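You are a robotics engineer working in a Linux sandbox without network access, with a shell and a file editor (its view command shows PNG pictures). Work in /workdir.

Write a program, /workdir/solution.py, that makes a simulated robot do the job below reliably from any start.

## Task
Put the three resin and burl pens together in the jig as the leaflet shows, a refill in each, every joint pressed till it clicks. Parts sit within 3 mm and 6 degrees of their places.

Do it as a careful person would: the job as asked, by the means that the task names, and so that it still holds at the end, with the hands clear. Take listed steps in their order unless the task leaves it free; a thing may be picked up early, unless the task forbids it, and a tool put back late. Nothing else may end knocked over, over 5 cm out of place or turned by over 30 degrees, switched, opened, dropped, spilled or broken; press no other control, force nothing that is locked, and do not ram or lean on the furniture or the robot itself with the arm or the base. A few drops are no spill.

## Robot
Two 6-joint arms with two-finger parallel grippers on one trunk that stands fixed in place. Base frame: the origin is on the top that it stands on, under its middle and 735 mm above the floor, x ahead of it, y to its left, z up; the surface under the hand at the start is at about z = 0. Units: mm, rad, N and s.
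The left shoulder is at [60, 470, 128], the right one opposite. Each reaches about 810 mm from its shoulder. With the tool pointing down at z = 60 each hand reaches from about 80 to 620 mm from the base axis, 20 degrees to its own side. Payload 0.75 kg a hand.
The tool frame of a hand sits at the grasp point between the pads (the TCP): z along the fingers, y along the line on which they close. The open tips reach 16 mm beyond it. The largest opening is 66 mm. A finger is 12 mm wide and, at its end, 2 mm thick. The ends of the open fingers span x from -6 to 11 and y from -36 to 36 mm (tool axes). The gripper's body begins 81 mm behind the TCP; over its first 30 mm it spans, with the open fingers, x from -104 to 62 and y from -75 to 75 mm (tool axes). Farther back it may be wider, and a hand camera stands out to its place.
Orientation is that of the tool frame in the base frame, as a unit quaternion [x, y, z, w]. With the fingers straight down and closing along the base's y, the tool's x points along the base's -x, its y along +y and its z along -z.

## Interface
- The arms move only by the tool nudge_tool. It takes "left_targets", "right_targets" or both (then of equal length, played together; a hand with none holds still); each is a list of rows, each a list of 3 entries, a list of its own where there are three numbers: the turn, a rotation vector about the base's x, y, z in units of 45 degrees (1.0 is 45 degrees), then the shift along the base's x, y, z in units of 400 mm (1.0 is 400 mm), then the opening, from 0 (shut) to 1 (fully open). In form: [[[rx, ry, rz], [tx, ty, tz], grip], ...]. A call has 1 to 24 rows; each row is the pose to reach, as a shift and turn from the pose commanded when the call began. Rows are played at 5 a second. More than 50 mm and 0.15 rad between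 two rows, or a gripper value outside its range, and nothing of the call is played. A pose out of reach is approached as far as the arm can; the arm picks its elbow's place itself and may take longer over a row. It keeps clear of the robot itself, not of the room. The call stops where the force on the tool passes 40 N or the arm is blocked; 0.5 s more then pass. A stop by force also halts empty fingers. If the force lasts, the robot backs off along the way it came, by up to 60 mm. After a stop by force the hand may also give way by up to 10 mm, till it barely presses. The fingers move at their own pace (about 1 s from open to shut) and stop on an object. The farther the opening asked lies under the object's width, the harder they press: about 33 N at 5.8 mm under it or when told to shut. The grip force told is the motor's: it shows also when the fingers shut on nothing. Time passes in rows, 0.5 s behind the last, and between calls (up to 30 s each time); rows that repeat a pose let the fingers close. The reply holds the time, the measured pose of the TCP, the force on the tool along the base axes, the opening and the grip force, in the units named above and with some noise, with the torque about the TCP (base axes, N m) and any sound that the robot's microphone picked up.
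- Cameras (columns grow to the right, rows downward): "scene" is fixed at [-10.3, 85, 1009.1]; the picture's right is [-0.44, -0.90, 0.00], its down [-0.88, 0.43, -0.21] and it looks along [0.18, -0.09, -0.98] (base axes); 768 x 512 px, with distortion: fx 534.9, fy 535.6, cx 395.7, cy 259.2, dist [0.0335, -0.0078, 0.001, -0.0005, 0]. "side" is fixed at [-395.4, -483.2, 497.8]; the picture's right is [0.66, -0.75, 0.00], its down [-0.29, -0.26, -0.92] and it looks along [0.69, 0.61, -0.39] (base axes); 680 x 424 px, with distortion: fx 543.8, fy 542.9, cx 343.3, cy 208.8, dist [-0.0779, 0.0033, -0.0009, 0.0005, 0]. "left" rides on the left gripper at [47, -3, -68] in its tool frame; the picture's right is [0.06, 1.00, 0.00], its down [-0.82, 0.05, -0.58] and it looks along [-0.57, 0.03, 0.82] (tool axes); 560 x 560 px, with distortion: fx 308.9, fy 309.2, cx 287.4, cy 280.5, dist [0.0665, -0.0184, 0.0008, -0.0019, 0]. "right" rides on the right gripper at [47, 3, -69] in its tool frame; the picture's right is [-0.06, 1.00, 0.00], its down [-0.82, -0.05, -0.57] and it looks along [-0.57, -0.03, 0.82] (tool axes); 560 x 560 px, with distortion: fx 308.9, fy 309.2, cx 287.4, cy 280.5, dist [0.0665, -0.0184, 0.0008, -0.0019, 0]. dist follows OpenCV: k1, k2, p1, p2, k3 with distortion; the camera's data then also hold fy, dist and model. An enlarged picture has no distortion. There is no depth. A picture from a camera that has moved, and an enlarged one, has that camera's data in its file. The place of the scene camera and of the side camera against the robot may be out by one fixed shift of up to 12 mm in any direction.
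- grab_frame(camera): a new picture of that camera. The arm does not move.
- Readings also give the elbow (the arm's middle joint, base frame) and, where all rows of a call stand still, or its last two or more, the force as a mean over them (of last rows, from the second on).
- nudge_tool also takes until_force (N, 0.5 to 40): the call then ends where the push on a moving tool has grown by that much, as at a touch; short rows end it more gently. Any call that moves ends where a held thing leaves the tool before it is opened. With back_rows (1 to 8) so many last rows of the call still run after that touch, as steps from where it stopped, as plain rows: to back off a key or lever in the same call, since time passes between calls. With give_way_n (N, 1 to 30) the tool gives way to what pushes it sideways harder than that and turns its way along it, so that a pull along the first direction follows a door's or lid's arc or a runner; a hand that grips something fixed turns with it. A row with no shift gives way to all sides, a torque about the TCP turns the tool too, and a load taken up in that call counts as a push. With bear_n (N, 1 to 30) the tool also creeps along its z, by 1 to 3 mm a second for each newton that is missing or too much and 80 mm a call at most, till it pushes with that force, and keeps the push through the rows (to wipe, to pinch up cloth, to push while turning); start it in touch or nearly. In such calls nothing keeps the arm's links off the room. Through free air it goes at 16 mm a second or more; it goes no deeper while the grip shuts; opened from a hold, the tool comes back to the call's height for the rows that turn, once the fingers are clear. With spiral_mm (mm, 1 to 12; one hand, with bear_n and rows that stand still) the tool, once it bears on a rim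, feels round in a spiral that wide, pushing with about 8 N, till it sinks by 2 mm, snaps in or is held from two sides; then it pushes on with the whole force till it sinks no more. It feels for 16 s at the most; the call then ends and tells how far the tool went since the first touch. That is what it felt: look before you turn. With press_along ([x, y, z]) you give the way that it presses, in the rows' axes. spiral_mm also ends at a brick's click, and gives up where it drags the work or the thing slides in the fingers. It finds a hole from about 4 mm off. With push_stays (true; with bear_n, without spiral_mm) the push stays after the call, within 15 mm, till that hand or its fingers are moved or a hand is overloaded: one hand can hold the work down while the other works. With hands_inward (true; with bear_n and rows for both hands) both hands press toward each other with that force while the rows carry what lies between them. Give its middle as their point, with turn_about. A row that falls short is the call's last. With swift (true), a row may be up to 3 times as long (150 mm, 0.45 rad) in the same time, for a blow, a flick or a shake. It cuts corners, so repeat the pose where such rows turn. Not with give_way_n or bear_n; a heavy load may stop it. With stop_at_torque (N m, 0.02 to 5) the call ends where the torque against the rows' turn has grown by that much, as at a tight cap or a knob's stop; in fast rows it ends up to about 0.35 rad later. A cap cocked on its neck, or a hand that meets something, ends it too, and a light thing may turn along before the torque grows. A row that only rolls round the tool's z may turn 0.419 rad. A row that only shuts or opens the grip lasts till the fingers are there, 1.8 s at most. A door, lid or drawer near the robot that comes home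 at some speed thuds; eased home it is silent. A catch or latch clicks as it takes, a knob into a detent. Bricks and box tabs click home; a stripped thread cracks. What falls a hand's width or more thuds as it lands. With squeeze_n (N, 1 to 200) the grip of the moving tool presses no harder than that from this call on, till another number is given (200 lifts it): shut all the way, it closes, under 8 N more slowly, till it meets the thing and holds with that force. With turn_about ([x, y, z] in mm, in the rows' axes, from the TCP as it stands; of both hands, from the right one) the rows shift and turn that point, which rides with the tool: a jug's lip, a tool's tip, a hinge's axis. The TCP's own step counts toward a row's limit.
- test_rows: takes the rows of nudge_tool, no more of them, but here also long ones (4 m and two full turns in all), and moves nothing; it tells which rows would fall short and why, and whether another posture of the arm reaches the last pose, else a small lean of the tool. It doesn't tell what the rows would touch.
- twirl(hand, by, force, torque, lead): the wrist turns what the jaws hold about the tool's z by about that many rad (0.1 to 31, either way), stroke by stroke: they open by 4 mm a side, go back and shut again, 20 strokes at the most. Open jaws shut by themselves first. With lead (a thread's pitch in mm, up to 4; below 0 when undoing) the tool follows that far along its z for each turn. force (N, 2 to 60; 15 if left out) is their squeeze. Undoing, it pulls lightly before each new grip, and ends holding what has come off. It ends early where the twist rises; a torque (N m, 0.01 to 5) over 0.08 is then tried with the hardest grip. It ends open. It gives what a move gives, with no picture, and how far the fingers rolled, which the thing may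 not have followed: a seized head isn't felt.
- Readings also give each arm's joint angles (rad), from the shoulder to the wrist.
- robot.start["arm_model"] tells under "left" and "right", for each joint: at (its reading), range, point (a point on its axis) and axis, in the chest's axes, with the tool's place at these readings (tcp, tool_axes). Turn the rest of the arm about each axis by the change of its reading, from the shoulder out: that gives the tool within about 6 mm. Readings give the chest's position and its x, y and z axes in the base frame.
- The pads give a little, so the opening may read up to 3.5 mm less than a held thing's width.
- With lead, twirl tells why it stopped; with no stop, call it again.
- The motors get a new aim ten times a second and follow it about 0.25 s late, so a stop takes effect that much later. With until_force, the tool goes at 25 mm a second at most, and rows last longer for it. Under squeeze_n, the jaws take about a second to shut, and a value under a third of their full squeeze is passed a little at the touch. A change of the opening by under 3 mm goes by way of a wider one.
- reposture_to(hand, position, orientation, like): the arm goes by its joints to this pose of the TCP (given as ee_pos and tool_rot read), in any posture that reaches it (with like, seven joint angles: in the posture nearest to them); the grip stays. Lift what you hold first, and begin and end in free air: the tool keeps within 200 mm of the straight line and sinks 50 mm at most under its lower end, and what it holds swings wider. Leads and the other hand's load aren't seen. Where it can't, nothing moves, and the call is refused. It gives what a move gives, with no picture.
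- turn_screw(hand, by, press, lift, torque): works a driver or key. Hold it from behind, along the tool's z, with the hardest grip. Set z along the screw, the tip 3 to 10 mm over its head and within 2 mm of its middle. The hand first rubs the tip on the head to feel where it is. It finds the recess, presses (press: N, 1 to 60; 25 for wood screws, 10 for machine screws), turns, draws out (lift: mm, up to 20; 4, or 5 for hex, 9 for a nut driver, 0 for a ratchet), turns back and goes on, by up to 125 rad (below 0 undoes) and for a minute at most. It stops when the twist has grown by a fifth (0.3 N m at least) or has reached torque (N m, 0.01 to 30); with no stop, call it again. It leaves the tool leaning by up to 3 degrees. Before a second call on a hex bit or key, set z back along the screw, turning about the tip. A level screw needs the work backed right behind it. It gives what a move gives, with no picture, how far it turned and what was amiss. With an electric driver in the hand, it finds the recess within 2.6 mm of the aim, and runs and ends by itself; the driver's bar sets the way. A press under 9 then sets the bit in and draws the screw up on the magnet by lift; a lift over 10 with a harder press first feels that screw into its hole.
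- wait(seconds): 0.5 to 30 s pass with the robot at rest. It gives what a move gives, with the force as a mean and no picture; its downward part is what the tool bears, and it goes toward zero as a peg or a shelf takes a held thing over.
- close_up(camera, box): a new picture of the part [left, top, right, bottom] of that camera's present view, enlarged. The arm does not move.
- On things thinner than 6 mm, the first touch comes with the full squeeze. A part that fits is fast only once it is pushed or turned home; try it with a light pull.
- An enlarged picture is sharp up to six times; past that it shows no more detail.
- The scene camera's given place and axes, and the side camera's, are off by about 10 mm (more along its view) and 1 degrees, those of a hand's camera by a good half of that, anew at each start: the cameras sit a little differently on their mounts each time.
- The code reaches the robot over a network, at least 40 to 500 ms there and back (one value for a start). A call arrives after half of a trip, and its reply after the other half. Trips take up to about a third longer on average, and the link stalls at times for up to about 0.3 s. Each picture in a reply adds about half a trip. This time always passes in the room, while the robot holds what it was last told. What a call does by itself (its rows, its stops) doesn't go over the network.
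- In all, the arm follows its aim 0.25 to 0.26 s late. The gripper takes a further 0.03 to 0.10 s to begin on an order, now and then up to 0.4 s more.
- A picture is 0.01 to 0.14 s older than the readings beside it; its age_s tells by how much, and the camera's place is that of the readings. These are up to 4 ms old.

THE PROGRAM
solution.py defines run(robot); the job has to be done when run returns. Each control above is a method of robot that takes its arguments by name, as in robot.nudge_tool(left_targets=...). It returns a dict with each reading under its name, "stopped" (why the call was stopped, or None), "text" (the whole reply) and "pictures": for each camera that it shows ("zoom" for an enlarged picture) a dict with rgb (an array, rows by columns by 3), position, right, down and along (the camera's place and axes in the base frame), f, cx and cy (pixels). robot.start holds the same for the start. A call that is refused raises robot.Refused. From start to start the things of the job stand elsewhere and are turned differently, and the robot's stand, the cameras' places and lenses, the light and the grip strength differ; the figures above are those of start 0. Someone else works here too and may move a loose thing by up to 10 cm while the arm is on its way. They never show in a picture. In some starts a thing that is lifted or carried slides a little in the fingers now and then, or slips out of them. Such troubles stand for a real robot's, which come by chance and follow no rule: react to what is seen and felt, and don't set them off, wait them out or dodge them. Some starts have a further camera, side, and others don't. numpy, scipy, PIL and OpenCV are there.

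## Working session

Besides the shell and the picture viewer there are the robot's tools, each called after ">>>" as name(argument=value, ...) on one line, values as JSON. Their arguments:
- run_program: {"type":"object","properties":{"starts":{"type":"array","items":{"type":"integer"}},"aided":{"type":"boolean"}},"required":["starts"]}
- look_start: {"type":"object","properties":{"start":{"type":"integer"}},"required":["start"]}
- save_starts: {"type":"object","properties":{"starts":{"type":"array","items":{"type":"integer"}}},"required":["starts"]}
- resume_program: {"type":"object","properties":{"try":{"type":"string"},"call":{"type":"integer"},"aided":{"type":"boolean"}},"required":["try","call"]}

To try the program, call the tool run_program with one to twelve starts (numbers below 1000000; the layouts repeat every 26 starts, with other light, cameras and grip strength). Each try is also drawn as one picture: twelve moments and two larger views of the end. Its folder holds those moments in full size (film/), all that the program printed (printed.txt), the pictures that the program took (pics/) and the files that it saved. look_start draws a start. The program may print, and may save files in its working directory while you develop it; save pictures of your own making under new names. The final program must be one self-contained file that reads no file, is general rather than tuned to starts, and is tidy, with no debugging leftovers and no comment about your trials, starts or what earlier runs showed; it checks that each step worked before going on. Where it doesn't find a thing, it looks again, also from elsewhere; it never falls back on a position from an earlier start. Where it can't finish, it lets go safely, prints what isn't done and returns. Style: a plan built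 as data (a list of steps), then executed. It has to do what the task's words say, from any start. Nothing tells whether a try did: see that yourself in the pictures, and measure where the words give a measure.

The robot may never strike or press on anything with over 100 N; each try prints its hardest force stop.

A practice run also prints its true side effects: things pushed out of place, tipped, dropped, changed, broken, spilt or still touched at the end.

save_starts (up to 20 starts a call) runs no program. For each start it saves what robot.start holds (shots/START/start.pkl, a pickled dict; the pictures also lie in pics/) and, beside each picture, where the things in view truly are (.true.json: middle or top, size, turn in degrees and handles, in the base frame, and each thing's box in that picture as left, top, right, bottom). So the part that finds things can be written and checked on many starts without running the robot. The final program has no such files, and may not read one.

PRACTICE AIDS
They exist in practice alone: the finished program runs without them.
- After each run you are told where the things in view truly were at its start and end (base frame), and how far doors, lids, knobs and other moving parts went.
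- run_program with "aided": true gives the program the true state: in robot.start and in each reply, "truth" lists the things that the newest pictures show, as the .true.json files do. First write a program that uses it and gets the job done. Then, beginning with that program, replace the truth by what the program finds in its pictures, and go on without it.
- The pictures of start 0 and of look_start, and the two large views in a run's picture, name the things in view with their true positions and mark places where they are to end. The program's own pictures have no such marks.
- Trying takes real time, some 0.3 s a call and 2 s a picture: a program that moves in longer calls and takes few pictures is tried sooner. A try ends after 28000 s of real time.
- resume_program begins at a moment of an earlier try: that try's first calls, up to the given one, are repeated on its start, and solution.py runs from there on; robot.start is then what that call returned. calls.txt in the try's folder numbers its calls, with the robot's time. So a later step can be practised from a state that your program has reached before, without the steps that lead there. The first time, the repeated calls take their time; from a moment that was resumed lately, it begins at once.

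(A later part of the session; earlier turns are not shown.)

View /workdir/view/a.png

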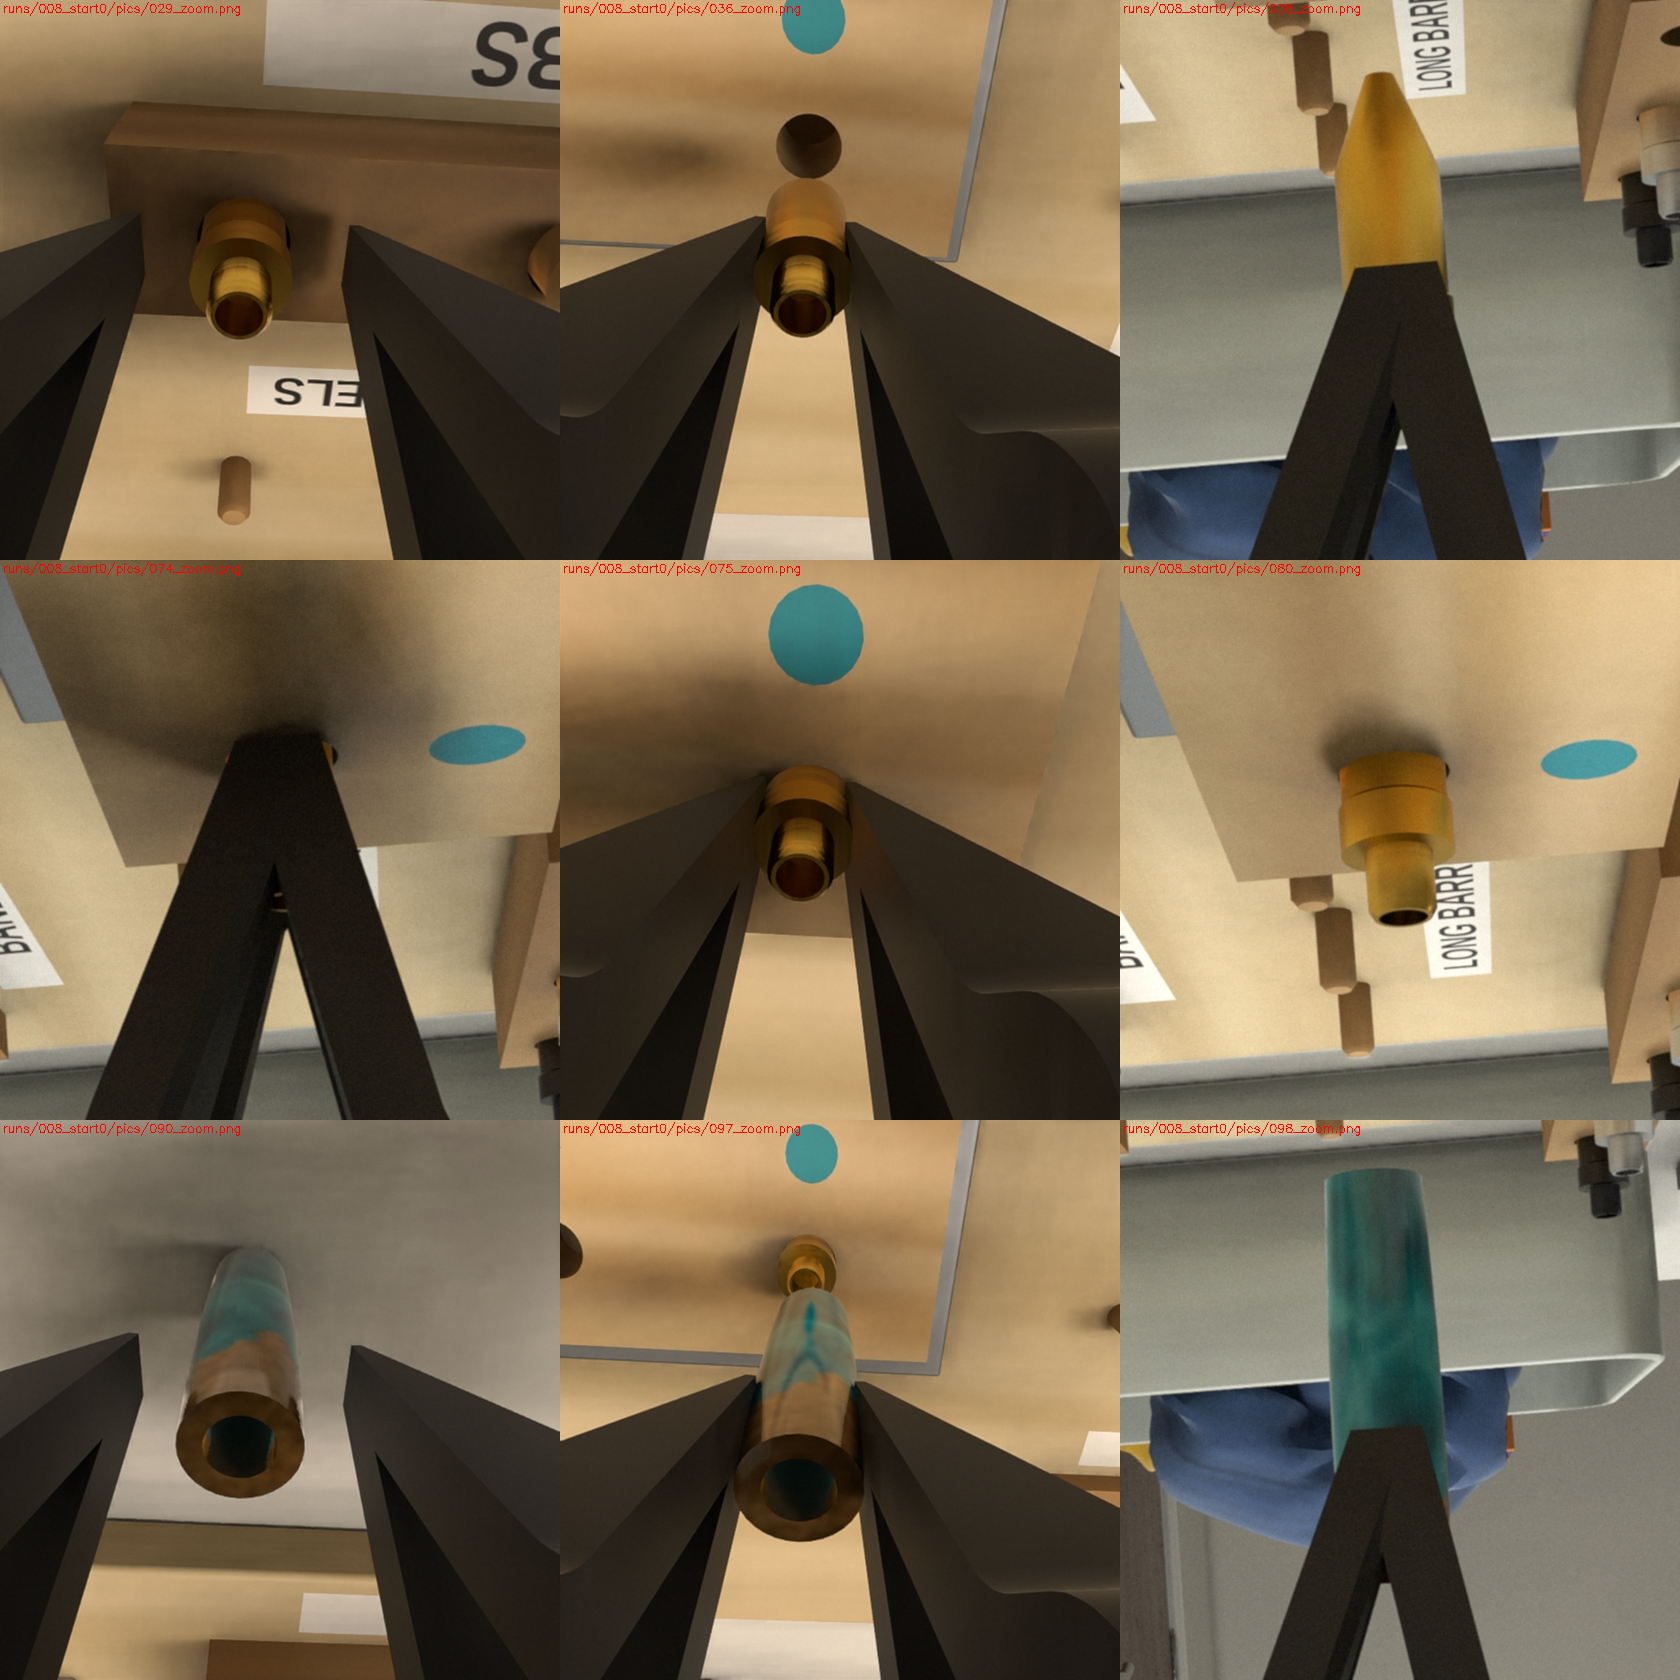

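```bash
cd /workdir && ls . src exp tools runs && wc -l src/*.py exp/*.py tools/*.py && cat src/a_geometry.py src/b_picture.py
```

```text
.:
exp
pics
runs
shots
solution.py
src
start0
tools
view

exp:
arm0.py
base.py
e1.py
e2.py
e3.py
e4.py
e5.py
kin.py

runs:
003_start4
004_start0
005_start0
006_start0
007_start0
008_start0

src:
a_geometry.py
b_picture.py
c_board.py
d_kinematics.py
e_fingers.py

tools:
ba.py
kin0.py
lib.py
mont.py
t1.py
t2.py
t3.py
t4.py
t5.py
t6.py
   92 src/a_geometry.py
  146 src/b_picture.py
  132 src/c_board.py
  133 src/d_kinematics.py
   30 src/e_fingers.py
   78 exp/arm0.py
   36 exp/base.py
   13 exp/e1.py
   13 exp/e2.py
   21 exp/e3.py
   23 exp/e4.py
   16 exp/e5.py
   14 exp/kin.py
   99 tools/ba.py
   33 tools/kin0.py
   14 tools/lib.py
   17 tools/mont.py
   27 tools/t1.py
   23 tools/t2.py
   24 tools/t3.py
    8 tools/t4.py
    4 tools/t5.py
   43 tools/t6.py
 1039 total
"""Assemble the three pens in the jig, as the leaflet shows.

All places are in the board's frame (mm): x away from the robot, y to its left, z up from the
table.  Every picture is matched against a model of the board, which tells where its camera truly
is and keeps each arm calibrated.  Parts are measured in the same way, as turned shapes.
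"""
import math
from dataclasses import dataclass, field

import cv2
import numpy as np
from scipy.spatial.transform import Rotation

# ------------------------------------------------------------------------------------ geometry

UP = np.array([0.0, 0.0, 1.0])


def turn(vector):
    return cv2.Rodrigues(np.asarray(vector, float))[0]


def turn_vector(matrix):
    return Rotation.from_matrix(matrix).as_rotvec()


def unit(vectors):
    return vectors / (np.linalg.norm(vectors, axis=-1, keepdims=True) + 1e-12)


def pose(position=(0.0, 0.0, 0.0), rotation=None):
    matrix = np.eye(4)
    matrix[:3, 3] = position
    if rotation is not None:
        matrix[:3, :3] = rotation
    return matrix


def inverse(frame):
    return pose(-frame[:3, :3].T @ frame[:3, 3], frame[:3, :3].T)


def carry(frame, points):
    return np.asarray(points, float) @ frame[:3, :3].T + frame[:3, 3]


def stepped(frame, step):
    """The frame after a step (turn, shift) given in its own axes."""
    return frame @ pose(step[3:], turn(step[:3]))


def step_between(start, end):
    relative = inverse(start) @ end
    return np.r_[turn_vector(relative[:3, :3]), relative[:3, 3]]


def shifted(frame, shift):
    return pose(shift) @ frame


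def blend(start, end, share):
    return stepped(start, step_between(start, end) * share)


def lean(frame):
    """Angle of the frame's z against the vertical, in degrees."""
    return math.degrees(math.acos(np.clip(frame[2, 2], -1, 1)))


def frame_along(position, axis, heading=(1.0, 0.0, 0.0)):
    """A frame with z along the axis and x as near to the heading as it can be."""
    z = unit(np.asarray(axis, float))
    y = np.cross(z, heading)
    y = unit(y if np.linalg.norm(y) > 1e-3 else np.cross(z, [0.3, 0.5, 0.8]))
    return pose(position, np.column_stack([np.cross(y, z), y, z]))


def hand_pose(position, heading, tilt=0.0):
    """The tool pointing down, its camera behind it as seen along the heading (degrees).

    A tilt swings the fingers forward along the heading, so that the camera comes down.
    """
    rotation = turn([0, 0, math.radians(heading)]) @ turn([0, -math.radians(tilt), 0])
    return pose(position, rotation @ np.diag([-1.0, 1.0, -1.0]))


def spread(turn_deg, shift_mm):
    """Information matrix of a pose known to these standard deviations."""
    sigma = np.r_[np.radians(np.broadcast_to(turn_deg, 3)), np.broadcast_to(shift_mm, 3)]
    return np.diag(sigma ** -2.0)


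# ------------------------------------------------------------------------------------ pictures

class Picture:
    """A camera picture with its lens.  `told` is the reported camera pose, `pose` the true one."""

    def __init__(self, data):
        self.rgb = np.asarray(data["rgb"])
        self.smooth = cv2.GaussianBlur(self.rgb.astype(np.float32), (0, 0), 0.7)
        self.size = np.array(self.rgb.shape[1::-1])
        self.focal = np.array([data["f"], data.get("fy", data["f"])], float)
        self.centre = np.array([data["cx"], data["cy"]], float)
        self.distortion = np.array(data.get("dist", np.zeros(5)), float)
        axes = np.column_stack([data["right"], data["down"], data["along"]])
        self.told = pose(data["position"], Rotation.from_matrix(axes).as_matrix())
        self.pose = self.told.copy()
        self.hidden = np.zeros(self.rgb.shape[:2], np.uint8)

    def pixels(self, points):
        """Pixels of points given in the camera's own frame."""
        depth = np.maximum(points[..., 2], 1.0)
        x, y = points[..., 0] / depth, points[..., 1] / depth
        k1, k2, p1, p2, _ = self.distortion
        r2 = np.minimum(x * x + y * y, 2.2)
        gain = 1 + k1 * r2 + k2 * r2 * r2
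        bent = np.stack([x * gain + 2 * p1 * x * y + p2 * (r2 + 2 * x * x),
                         y * gain + 2 * p2 * x * y + p1 * (r2 + 2 * y * y)], -1)
        return bent * self.focal + self.centre

    def project(self, points):
        return self.pixels(carry(inverse(self.pose), points))

    def rays(self, pixels):
        lens = np.array([[self.focal[0], 0, self.centre[0]], [0, self.focal[1], self.centre[1]],
                         [0, 0, 1]])
        flat = cv2.undistortPoints(np.asarray(pixels, float).reshape(-1, 1, 2), lens,
                                   self.distortion).reshape(-1, 2)
        return unit(np.column_stack([flat, np.ones(len(flat))])) @ self.pose[:3, :3].T

    def on_level(self, pixels, height):
        rays, eye = self.rays(pixels), self.pose[:3, 3]
        return eye + rays * ((height - eye[2]) / np.minimum(rays[:, 2:], -1e-3))

    def shows(self, pixels, border=3):
        inside = np.all((pixels > border) & (pixels < self.size - 1 - border), axis=-1)
        column, row = np.moveaxis(np.where(inside[..., None], pixels, 0).astype(int), -1, 0)
        return inside & (self.hidden[row, column] == 0)

    def sample(self, pixels, image=None):
        grid = np.asarray(pixels, np.float32)
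        rows = grid.reshape(-1, grid.shape[-2], 2)
        values = cv2.remap(self.smooth if image is None else image, rows, None, cv2.INTER_LINEAR,
                           borderMode=cv2.BORDER_REPLICATE)
        return values.reshape(*grid.shape[:-1], -1)

    def hide(self, pixels, margin=3):
        """Mark the convex hull of these pixels as not showing the scene."""
        hull = cv2.convexHull(np.clip(pixels, -1e4, 1e4).astype(np.int32))
        cv2.fillConvexPoly(self.hidden, hull, 1)
        cv2.polylines(self.hidden, [hull], True, 1, max(1, int(2 * margin)))


@dataclass
class Outline:
    """Points on a model's visible edges, in the model's frame.

    Seen from the camera, the body lies to the left of the tangent.  `contrast` weighs the colour
    channels so that the sum rises into the body; all zeros stand for any change of colour.
    """
    points: np.ndarray
    tangents: np.ndarray
    contrast: np.ndarray


@dataclass
class Match:
    pose: np.ndarray          # of the model, in the camera's frame
    information: np.ndarray   # what the picture alone tells about a step of that pose
    found: int                # edge points that fit
    expected: int             # edge points that should show

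    @property
    def share(self):
        return self.found / max(self.expected, 1)


def edge_profiles(picture, model_pose, outline, reach):
    """Edge strength across each shown outline point: points, pixels, normals, offsets, strength."""
    seen = carry(model_pose, outline.points)
    pixels = picture.pixels(seen)
    keep = picture.shows(pixels) & (seen[:, 2] > 15)
    points, pixels, contrast = outline.points[keep], pixels[keep], outline.contrast[keep]
    along = unit(picture.pixels(carry(model_pose, points + 0.05 * outline.tangents[keep])) - pixels)
    across = np.column_stack([along[:, 1], -along[:, 0]])
    offsets = np.arange(-reach - 1.0, reach + 1.01, 0.5)
    if not len(points):
        return points, pixels, across, offsets[1:-1], np.zeros((0, len(offsets) - 2))
    line = pixels[:, None] + across[:, None] * offsets[:, None]
    colour = sum(picture.sample(line + side * along[:, None]) for side in (-1.5, 0, 1.5)) / 3
    change = (colour[:, 2:] - colour[:, :-2]) / (colour.mean(1, keepdims=True) + 8)
    strength = np.where(contrast.any(1)[:, None], np.einsum("nsc,nc->ns", change, contrast),
                        np.sqrt((change ** 2).mean(2)))
    return points, pixels, across, offsets[1:-1], strength


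def pose_slopes(picture, model_pose, points, across):
    """How far each point moves across its edge, in pixels, for a step of the model's pose."""
    here = picture.pixels(carry(model_pose, points))
    sizes = np.array([1e-4] * 3 + [1e-2] * 3)
    moved = [picture.pixels(carry(stepped(model_pose, step), points)) for step in np.diag(sizes)]
    return np.column_stack([((there - here) * across).sum(1) for there in moved]) / sizes


def match_edges(picture, outline_for, guess, trust, reaches, start=None, noise=0.5):
    """Fit a model's pose in the camera's frame to the picture's edges.

    `trust` is the information matrix of the guess, `reaches` the search widths (pixels) from
    coarse to fine, and `outline_for(eye)` gives the edges visible from a point of the model's frame.
    """
    current = guess if start is None else start
    result = Match(current, np.zeros((6, 6)), 0, 0)
    for reach in reaches:
        outline = outline_for(inverse(current)[:3, 3])
        points, pixels, across, offsets, strength = edge_profiles(picture, current, outline, reach)
        rows = np.arange(len(points))
        favoured = np.minimum(strength, 0.12 + 0.25 * strength) * np.exp(-0.7 * (offsets / reach) ** 2)
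        peaks = (strength[:, 1:-1] >= strength[:, :-2]) & (strength[:, 1:-1] >= strength[:, 2:])
        best = (favoured[:, 1:-1] * peaks).argmax(1) + 1
        before, peak, after = (strength[rows, best + side] for side in (-1, 0, 1))
        sharp = (peak > 0.025) & (peak >= before) & (peak >= after)
        if sharp.sum() < 8:
            return Match(current, np.zeros((6, 6)), 0, len(points))
        offset = offsets[best] + 0.25 * (before - after) / np.minimum(before - 2 * peak + after, -1e-6)
        targets = (pixels + across * offset[:, None])[sharp]
        points, across = points[sharp], across[sharp]
        width = max(noise, reach / 6)
        for _ in range(4):
            misses = ((targets - picture.pixels(carry(current, points))) * across).sum(1)
            slopes = pose_slopes(picture, current, points, across)
            weights = 0.25 / (width ** 2 + misses ** 2)
            information = slopes.T @ (slopes * weights[:, None])
            pull = slopes.T @ (weights * misses) - trust @ step_between(guess, current)
            current = stepped(current, np.linalg.solve(information + trust, pull))
        result = Match(current, information, int((np.abs(misses) < 1.6 * width).sum()), len(rows))
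    return result
```

```bash
cd /workdir && cat src/c_board.py src/d_kinematics.py src/e_fingers.py
```

```text
# ------------------------------------------------------------------------------------ the board

BOARD_TOP, JIG_TOP = 18.0, 52.0
HOLE_X, DOT_X, STATION_Y = -19.0, -43.0, (62.0, 0.0, -62.0)
RACK_X, RACK_Y = 73.0, (160.0, 212.0, 264.0)

WOODEN, GREY, DARKER, WHITE, LIGHTER = ((1, 0, -1), (-1, 0, 1), (-0.33, -0.34, -0.33), (0, 0, 1),
                                        (0.33, 0.34, 0.33))
PAINTED = (0.0, 0.0, 0.0)

# Lower corner, upper corner, and how the block stands out from what lies round it.
BLOCKS = (
    ((-109.8, -319.5, 0.0), (138.9, 319.5, BOARD_TOP), WOODEN),
    ((-69.5, -104.6, BOARD_TOP), (19.4, 104.6, 25.9), GREY),
    ((-55.0, -95.0, 26.0), (5.0, 95.0, JIG_TOP), WOODEN),
    ((-87.0, 140.0, BOARD_TOP), (-59.0, 284.0, 41.2), DARKER),
    ((59.0, 140.0, BOARD_TOP), (87.0, 284.0, 29.0), DARKER),
    ((59.0, -284.0, BOARD_TOP), (87.0, -140.0, 51.8), DARKER),
)
LABELS = [(x, y) for x in (-98.0, -25.0, 48.0) for y in (-212.0, 212.0)]
LABEL_HALF = (7.05, 50.05)


def board_edges():
    """Columns of: point, tangent, normal of the face to its left, to its right, contrast."""
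    rows = []

    def line(a, b, left, right, contrast, gap):
        a, b = np.array(a, float), np.array(b, float)
        count = max(3, int(np.linalg.norm(b - a) / gap))
        rows.extend((a + (b - a) * (i + 0.5) / count, unit(b - a), left, right, contrast)
                    for i in range(count))

    def corners(low, high):
        ring = [(low[0], low[1]), (high[0], low[1]), (high[0], high[1]), (low[0], high[1])]
        return zip(ring, ring[1:] + ring[:1])

    sides = [(0, -1, 0), (1, 0, 0), (0, 1, 0), (-1, 0, 0)]
    for low, high, contrast in BLOCKS:
        gap = 10.0 if low[2] == 0 else 6.0
        for i, (a, b) in enumerate(corners(low, high)):
            line((*a, high[2]), (*b, high[2]), UP, sides[i], contrast, gap)
            line((*b, low[2]), (*a, low[2]), -UP, sides[i], contrast, gap)
            if high[2] - low[2] > 10:
                line((*a, high[2]), (*a, low[2]), sides[i], sides[i - 1], contrast, gap)
    for middle in LABELS:
        for a, b in corners(np.subtract(middle, LABEL_HALF), np.add(middle, LABEL_HALF)):
            line((*a, BOARD_TOP + 0.4), (*b, BOARD_TOP + 0.4), UP, -UP, WHITE, 5.0)
    for y in STATION_Y:
        for x, z, radius, contrast in ((HOLE_X, JIG_TOP, 6.75, DARKER),
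                                       (DOT_X, JIG_TOP + 0.3, 5.85, PAINTED)):
            for angle in np.arange(16) * math.pi / 8:
                c, s = math.cos(angle), math.sin(angle)
                rows.append(((x + radius * c, y + radius * s, z), (-s, c, 0), UP, -UP, contrast))
    return [np.array(column, float) for column in zip(*rows)]


BOARD_EDGES = board_edges()


def behind_blocks(points, eye):
    """Which points the board and its blocks hide from the eye."""
    toward = unit(eye - points) + 1e-9
    hidden = np.zeros(len(points), bool)
    for low, high, _ in BLOCKS:
        a, b = (np.add(low, 0.3) - points) / toward, (np.subtract(high, 0.3) - points) / toward
        enter, leave = np.minimum(a, b).max(1), np.maximum(a, b).min(1)
        hidden |= (enter < leave) & (leave > 1)
    return hidden


def board_outline(eye):
    points, tangents, left, right, contrast = BOARD_EDGES
    toward = unit(eye - points)
    facing_left, facing_right = (left * toward).sum(1), (right * toward).sum(1)
    rim = ((facing_left > 0) != (facing_right > 0)) & (np.maximum(facing_left, facing_right) > 0.15)
    crease = (facing_left > 0.15) & (facing_right > 0.15) & (left[:, 2] > 0.5)
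    keep = (rim | crease) & ~behind_blocks(points, eye)
    tangents = tangents * np.where(facing_left > 0, 1, -1)[:, None]
    contrast = np.where(crease[:, None], LIGHTER, contrast)
    return Outline(points[keep], tangents[keep], contrast[keep])


def search_board(picture, guess, trust, swing):
    """Match the board from many directions of view, up to `swing` rad off the guess."""
    count = max(1, round(swing * picture.focal[0] / 11))
    angles = np.linspace(-swing, swing, 2 * count + 1)
    starts = [pose(rotation=turn([a, b, 0])) @ guess for a in angles for b in angles]
    rough = [match_edges(picture, board_outline, guess, trust, (10, 6), start) for start in starts]
    rough.sort(key=lambda match: -match.found)
    fine = [match_edges(picture, board_outline, guess, trust, (6, 4, 3, 2), match.pose)
            for match in rough[:4]]
    return max(fine, key=lambda match: match.found)


def woodiness(rgb):
    level = np.log(rgb.astype(np.float32) + 8)
    return level[..., 0] - level[..., 2]


def find_board(picture):
    """Pose of the board in the base frame by a fixed camera, or None.  Sets the picture's pose."""
    cell, low, high = 4.0, np.array([-200.0, -900.0]), np.array([1000.0, 900.0])
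    x, y = np.meshgrid(*(np.arange(a, b, cell) for a, b in zip(low, high)), indexing="ij")
    picture.pose = picture.told
    pixels = picture.project(np.stack([x, y, np.full_like(x, BOARD_TOP)], -1))
    plan = np.clip(woodiness(picture.sample(pixels)), -0.3, 1.2) * picture.shows(pixels)
    u, v = np.meshgrid(*[np.arange(-360, 361, cell)] * 2, indexing="ij")
    candidates = []
    for yaw in np.radians(np.arange(-60, 61, 3)):
        bx, by = u * math.cos(yaw) + v * math.sin(yaw), v * math.cos(yaw) - u * math.sin(yaw)

        def within(block, margin=0.0):
            a, b = np.subtract(block[0], margin), np.add(block[1], margin)
            return (bx > a[0]) & (bx < b[0]) & (by > a[1]) & (by < b[1])

        wood = within(BLOCKS[0]) & ~(within(BLOCKS[1]) & ~within(BLOCKS[2]))
        bare = within(BLOCKS[0], 24) & ~wood
        template = (wood / wood.sum() - bare / bare.sum()).astype(np.float32)
        _, score, _, (j, i) = cv2.minMaxLoc(cv2.filter2D(plan.astype(np.float32), -1, template))
        candidates.append((score, pose((x[i, j], y[i, j], 0), turn([0, 0, yaw]))))
    candidates.sort(key=lambda candidate: -candidate[0])
    best = max((match_edges(picture, board_outline, inverse(picture.told) @ board,
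                            spread((1, 1, 5), 20), (12, 8, 5, 3, 2, 2))
                for _, board in candidates[:4]), key=lambda match: match.found)
    if best.share < 0.3 or best.found < 150:
        return None
    picture.pose = inverse(best.pose)
    board = picture.told @ best.pose
    return pose((*board[:2, 3], 0), turn([0, 0, math.atan2(board[1, 0], board[0, 0])]))


# ------------------------------------------------------------------------------------ the arms

MOVING_JOINTS = [0, 1, 3, 4, 5, 6]


class Linkage:
    """An arm with a spherical wrist.  At zero angles it points straight up."""

    def __init__(self, model, chest):
        at, points, axes, limits = (np.array(model[key], float)[MOVING_JOINTS]
                                    for key in ("at", "point", "axis", "range"))
        undone, upright_points, upright_axes = np.eye(4), [], []
        for angle, point, axis in zip(at, points, unit(axes)):
            upright_points.append(carry(undone, point))
            upright_axes.append(undone[:3, :3] @ axis)
            undone = undone @ pose(point) @ pose(rotation=turn(-angle * axis)) @ pose(-point)
        self.signs = np.sign(np.sum(upright_axes, axis=1))
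        self.limits = np.sort(limits * self.signs[:, None], axis=1)
        self.shoulder = upright_points[1] + np.round(chest)
        self.upper = upright_points[2] - upright_points[1]
        self.fore = upright_points[4][2] - upright_points[2][2]
        self.hand = carry(undone, model["tcp"])[2] - upright_points[4][2]

    def frames(self, q):
        """The frame of each link, and last that of the tool, in the base frame."""
        offsets = (self.shoulder, (0, 0, 0), (self.upper[0], 0, self.upper[2]), (0, 0, self.fore),
                   (0, 0, 0), (0, 0, self.hand))
        frame, frames = np.eye(4), []
        for i, (angle, offset) in enumerate(zip(q, offsets)):
            c, s = math.cos(angle), math.sin(angle)
            about_z = i in (0, 3, 5)
            frame = frame @ pose(offset, [[c, -s, 0], [s, c, 0], [0, 0, 1]] if about_z
                                 else [[c, 0, s], [0, 1, 0], [-s, 0, c]])
            frames.append(frame)
        return frames

    def tool(self, q):
        return self.frames(q)[-1]

    def angles(self, tool):
        """Joint angles for a tool pose, elbow up, or None if it lies too far."""
        wrist = tool[:3, 3] - self.hand * tool[:3, 2] - self.shoulder
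        upper, bend = math.hypot(self.upper[0], self.upper[2]), math.atan2(self.upper[0], self.upper[2])
        span = np.linalg.norm(wrist)
        cosine = (span ** 2 - upper ** 2 - self.fore ** 2) / (2 * upper * self.fore)
        if abs(cosine) > 0.9995:
            return None
        elbow = math.acos(cosine)
        swing = math.atan2(wrist[1], wrist[0])
        lift = (math.atan2(math.hypot(wrist[0], wrist[1]), wrist[2]) - bend
                - math.atan2(self.fore * math.sin(elbow), upper + self.fore * cosine))
        rest = turn([0, -(lift + elbow + bend), 0]) @ turn([0, 0, -swing]) @ tool[:3, :3]
        return np.array([swing, lift, elbow + bend, math.atan2(rest[1, 2], rest[0, 2]),
                         math.acos(np.clip(rest[2, 2], -1, 1)), math.atan2(rest[2, 1], -rest[2, 0])])

    def slack(self, q):
        """How far (rad) the angles stay from the joints' ends and from stretched postures."""
        if q is None:
            return -1.0
        stretched = q[2] - math.atan2(self.upper[0], self.upper[2]) - 0.15
        return min((q - self.limits[:, 0]).min(), (self.limits[:, 1] - q).min(), stretched,
                   q[4] - 0.25)

    def leverage(self, q):
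        """Gravity's moment about each joint, in units of the hand's weight times a metre."""
        frames = self.frames(q)
        elbow, wrist, tip = (frames[i][:3, 3] for i in (2, 3, 5))
        masses = ((0.6 * elbow + 0.4 * self.shoulder, 0.9, 1), ((elbow + wrist) / 2, 0.8, 2),
                  ((wrist + tip) / 2, 1.0, 5))
        moments = np.zeros(6)
        for i, frame in enumerate(frames):
            axis = frame[:3, 2 if i in (0, 3, 5) else 1]
            for place, weight, last_joint in masses:
                if i <= last_joint:
                    arm = place - frame[:3, 3]
                    moments[i] += weight * (arm[0] * axis[1] - arm[1] * axis[0]) / 1000
        return moments


class Calibration:
    """Kalman estimate of where an arm's tool and camera truly are, given its motor angles."""

    JOINTS, SAG, MOUNT, BASE = slice(0, 6), slice(6, 12), slice(12, 18), slice(18, 24)
    SIGMA = np.r_[[0.04] * 6, [0.015] * 6, [0.012] * 3, [5.0] * 3, 0.002, 0.002, 0.02, 20.0, 20.0, 2.0]
    STEPS = SIGMA * 1e-3

    def __init__(self, linkage, base, mount):
        self.linkage, self.base, self.told_mount = linkage, base, mount
        self.state = np.zeros(24)
        self.covariance = np.diag(self.SIGMA ** 2)

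    def mount(self, state=None):
        return stepped(self.told_mount, (self.state if state is None else state)[self.MOUNT])

    def origin(self, state=None):
        return stepped(self.base, (self.state if state is None else state)[self.BASE])

    def errors(self, q, state):
        return state[self.JOINTS] + state[self.SAG] * self.linkage.leverage(q)

    def tool(self, q, state=None):
        state = self.state if state is None else state
        return self.origin(state) @ self.linkage.tool(q + self.errors(q, state))

    def camera(self, q, state=None):
        return self.tool(q, state) @ self.mount(state)

    def angles(self, tool):
        """The motor angles that truly put the tool there, or None."""
        q = self.linkage.angles(inverse(self.origin()) @ tool)
        return None if q is None else q - self.errors(q, self.state)

    def travelled(self, angles):
        """Let the estimate age as the joints turn."""
        self.covariance[self.JOINTS, self.JOINTS] += np.diag(2e-8 + 3e-6 * np.abs(angles))

    def predict(self, model):
        """A pose that depends on the state, its slopes, and the information matrix of it."""
        now = model(self.state)
        slopes = np.column_stack([step_between(now, model(self.state + step))
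                                  for step in np.diag(self.STEPS)]) / self.STEPS
        floor = np.linalg.inv(spread(0.03, 0.05))
        return now, slopes, np.linalg.inv(slopes @ self.covariance @ slopes.T + floor)

    def correct(self, model, match):
        """Take in a match that began from `predict(model)`."""
        now, slopes, trust = self.predict(model)
        gain = self.covariance @ slopes.T @ trust
        self.state = self.state + gain @ step_between(now, match.pose)
        narrowed = np.linalg.inv(trust) - np.linalg.inv(trust + match.information)
        self.covariance = self.covariance - gain @ narrowed @ gain.T


TIP_Z, TIP_X = 16.0, (-1.4, 8.6)


def finger_corners(opening):
    """One finger's outline as the hand's camera sees it, from its outer side round to its inner."""
    front, back = (np.array([x, opening / 2, TIP_Z]) for x in TIP_X[::-1])
    outer = front + (0, 1.6, 0)
    return np.array([outer + 30 * np.array([0.2, 0.432, -1]), outer, front, back,
                     back + 45 * np.array([-0.355, 0.097, -1])])


def finger_outline(opening):
    corners, points, tangents = finger_corners(opening), [], []
    for side in (1, -1):
        for a, b, count in zip(corners, corners[1:], (20, 3, 10, 25)):
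            for share in np.arange(1, count + 1) / (count + 1):
                points.append((a + (b - a) * share) * (1, side, 1))
                tangents.append(unit(b - a) * (side, 1, side))
    return Outline(np.array(points), np.array(tangents), np.tile(DARKER, (len(points), 1)))


def hide_fingers(picture, mount, opening):
    corners = finger_corners(opening)
    solid = np.vstack([corners, corners[1] + 60 * np.array([0.2, 0.432, -1]),
                       corners[3] + 75 * np.array([-0.355, 0.097, -1]),
                       corners[3] + 75 * np.array([-0.355, 0.4, -1])])
    for side in (1, -1):
        picture.hide(picture.pixels(carry(inverse(mount), solid * (1, side, 1))), 3)
```

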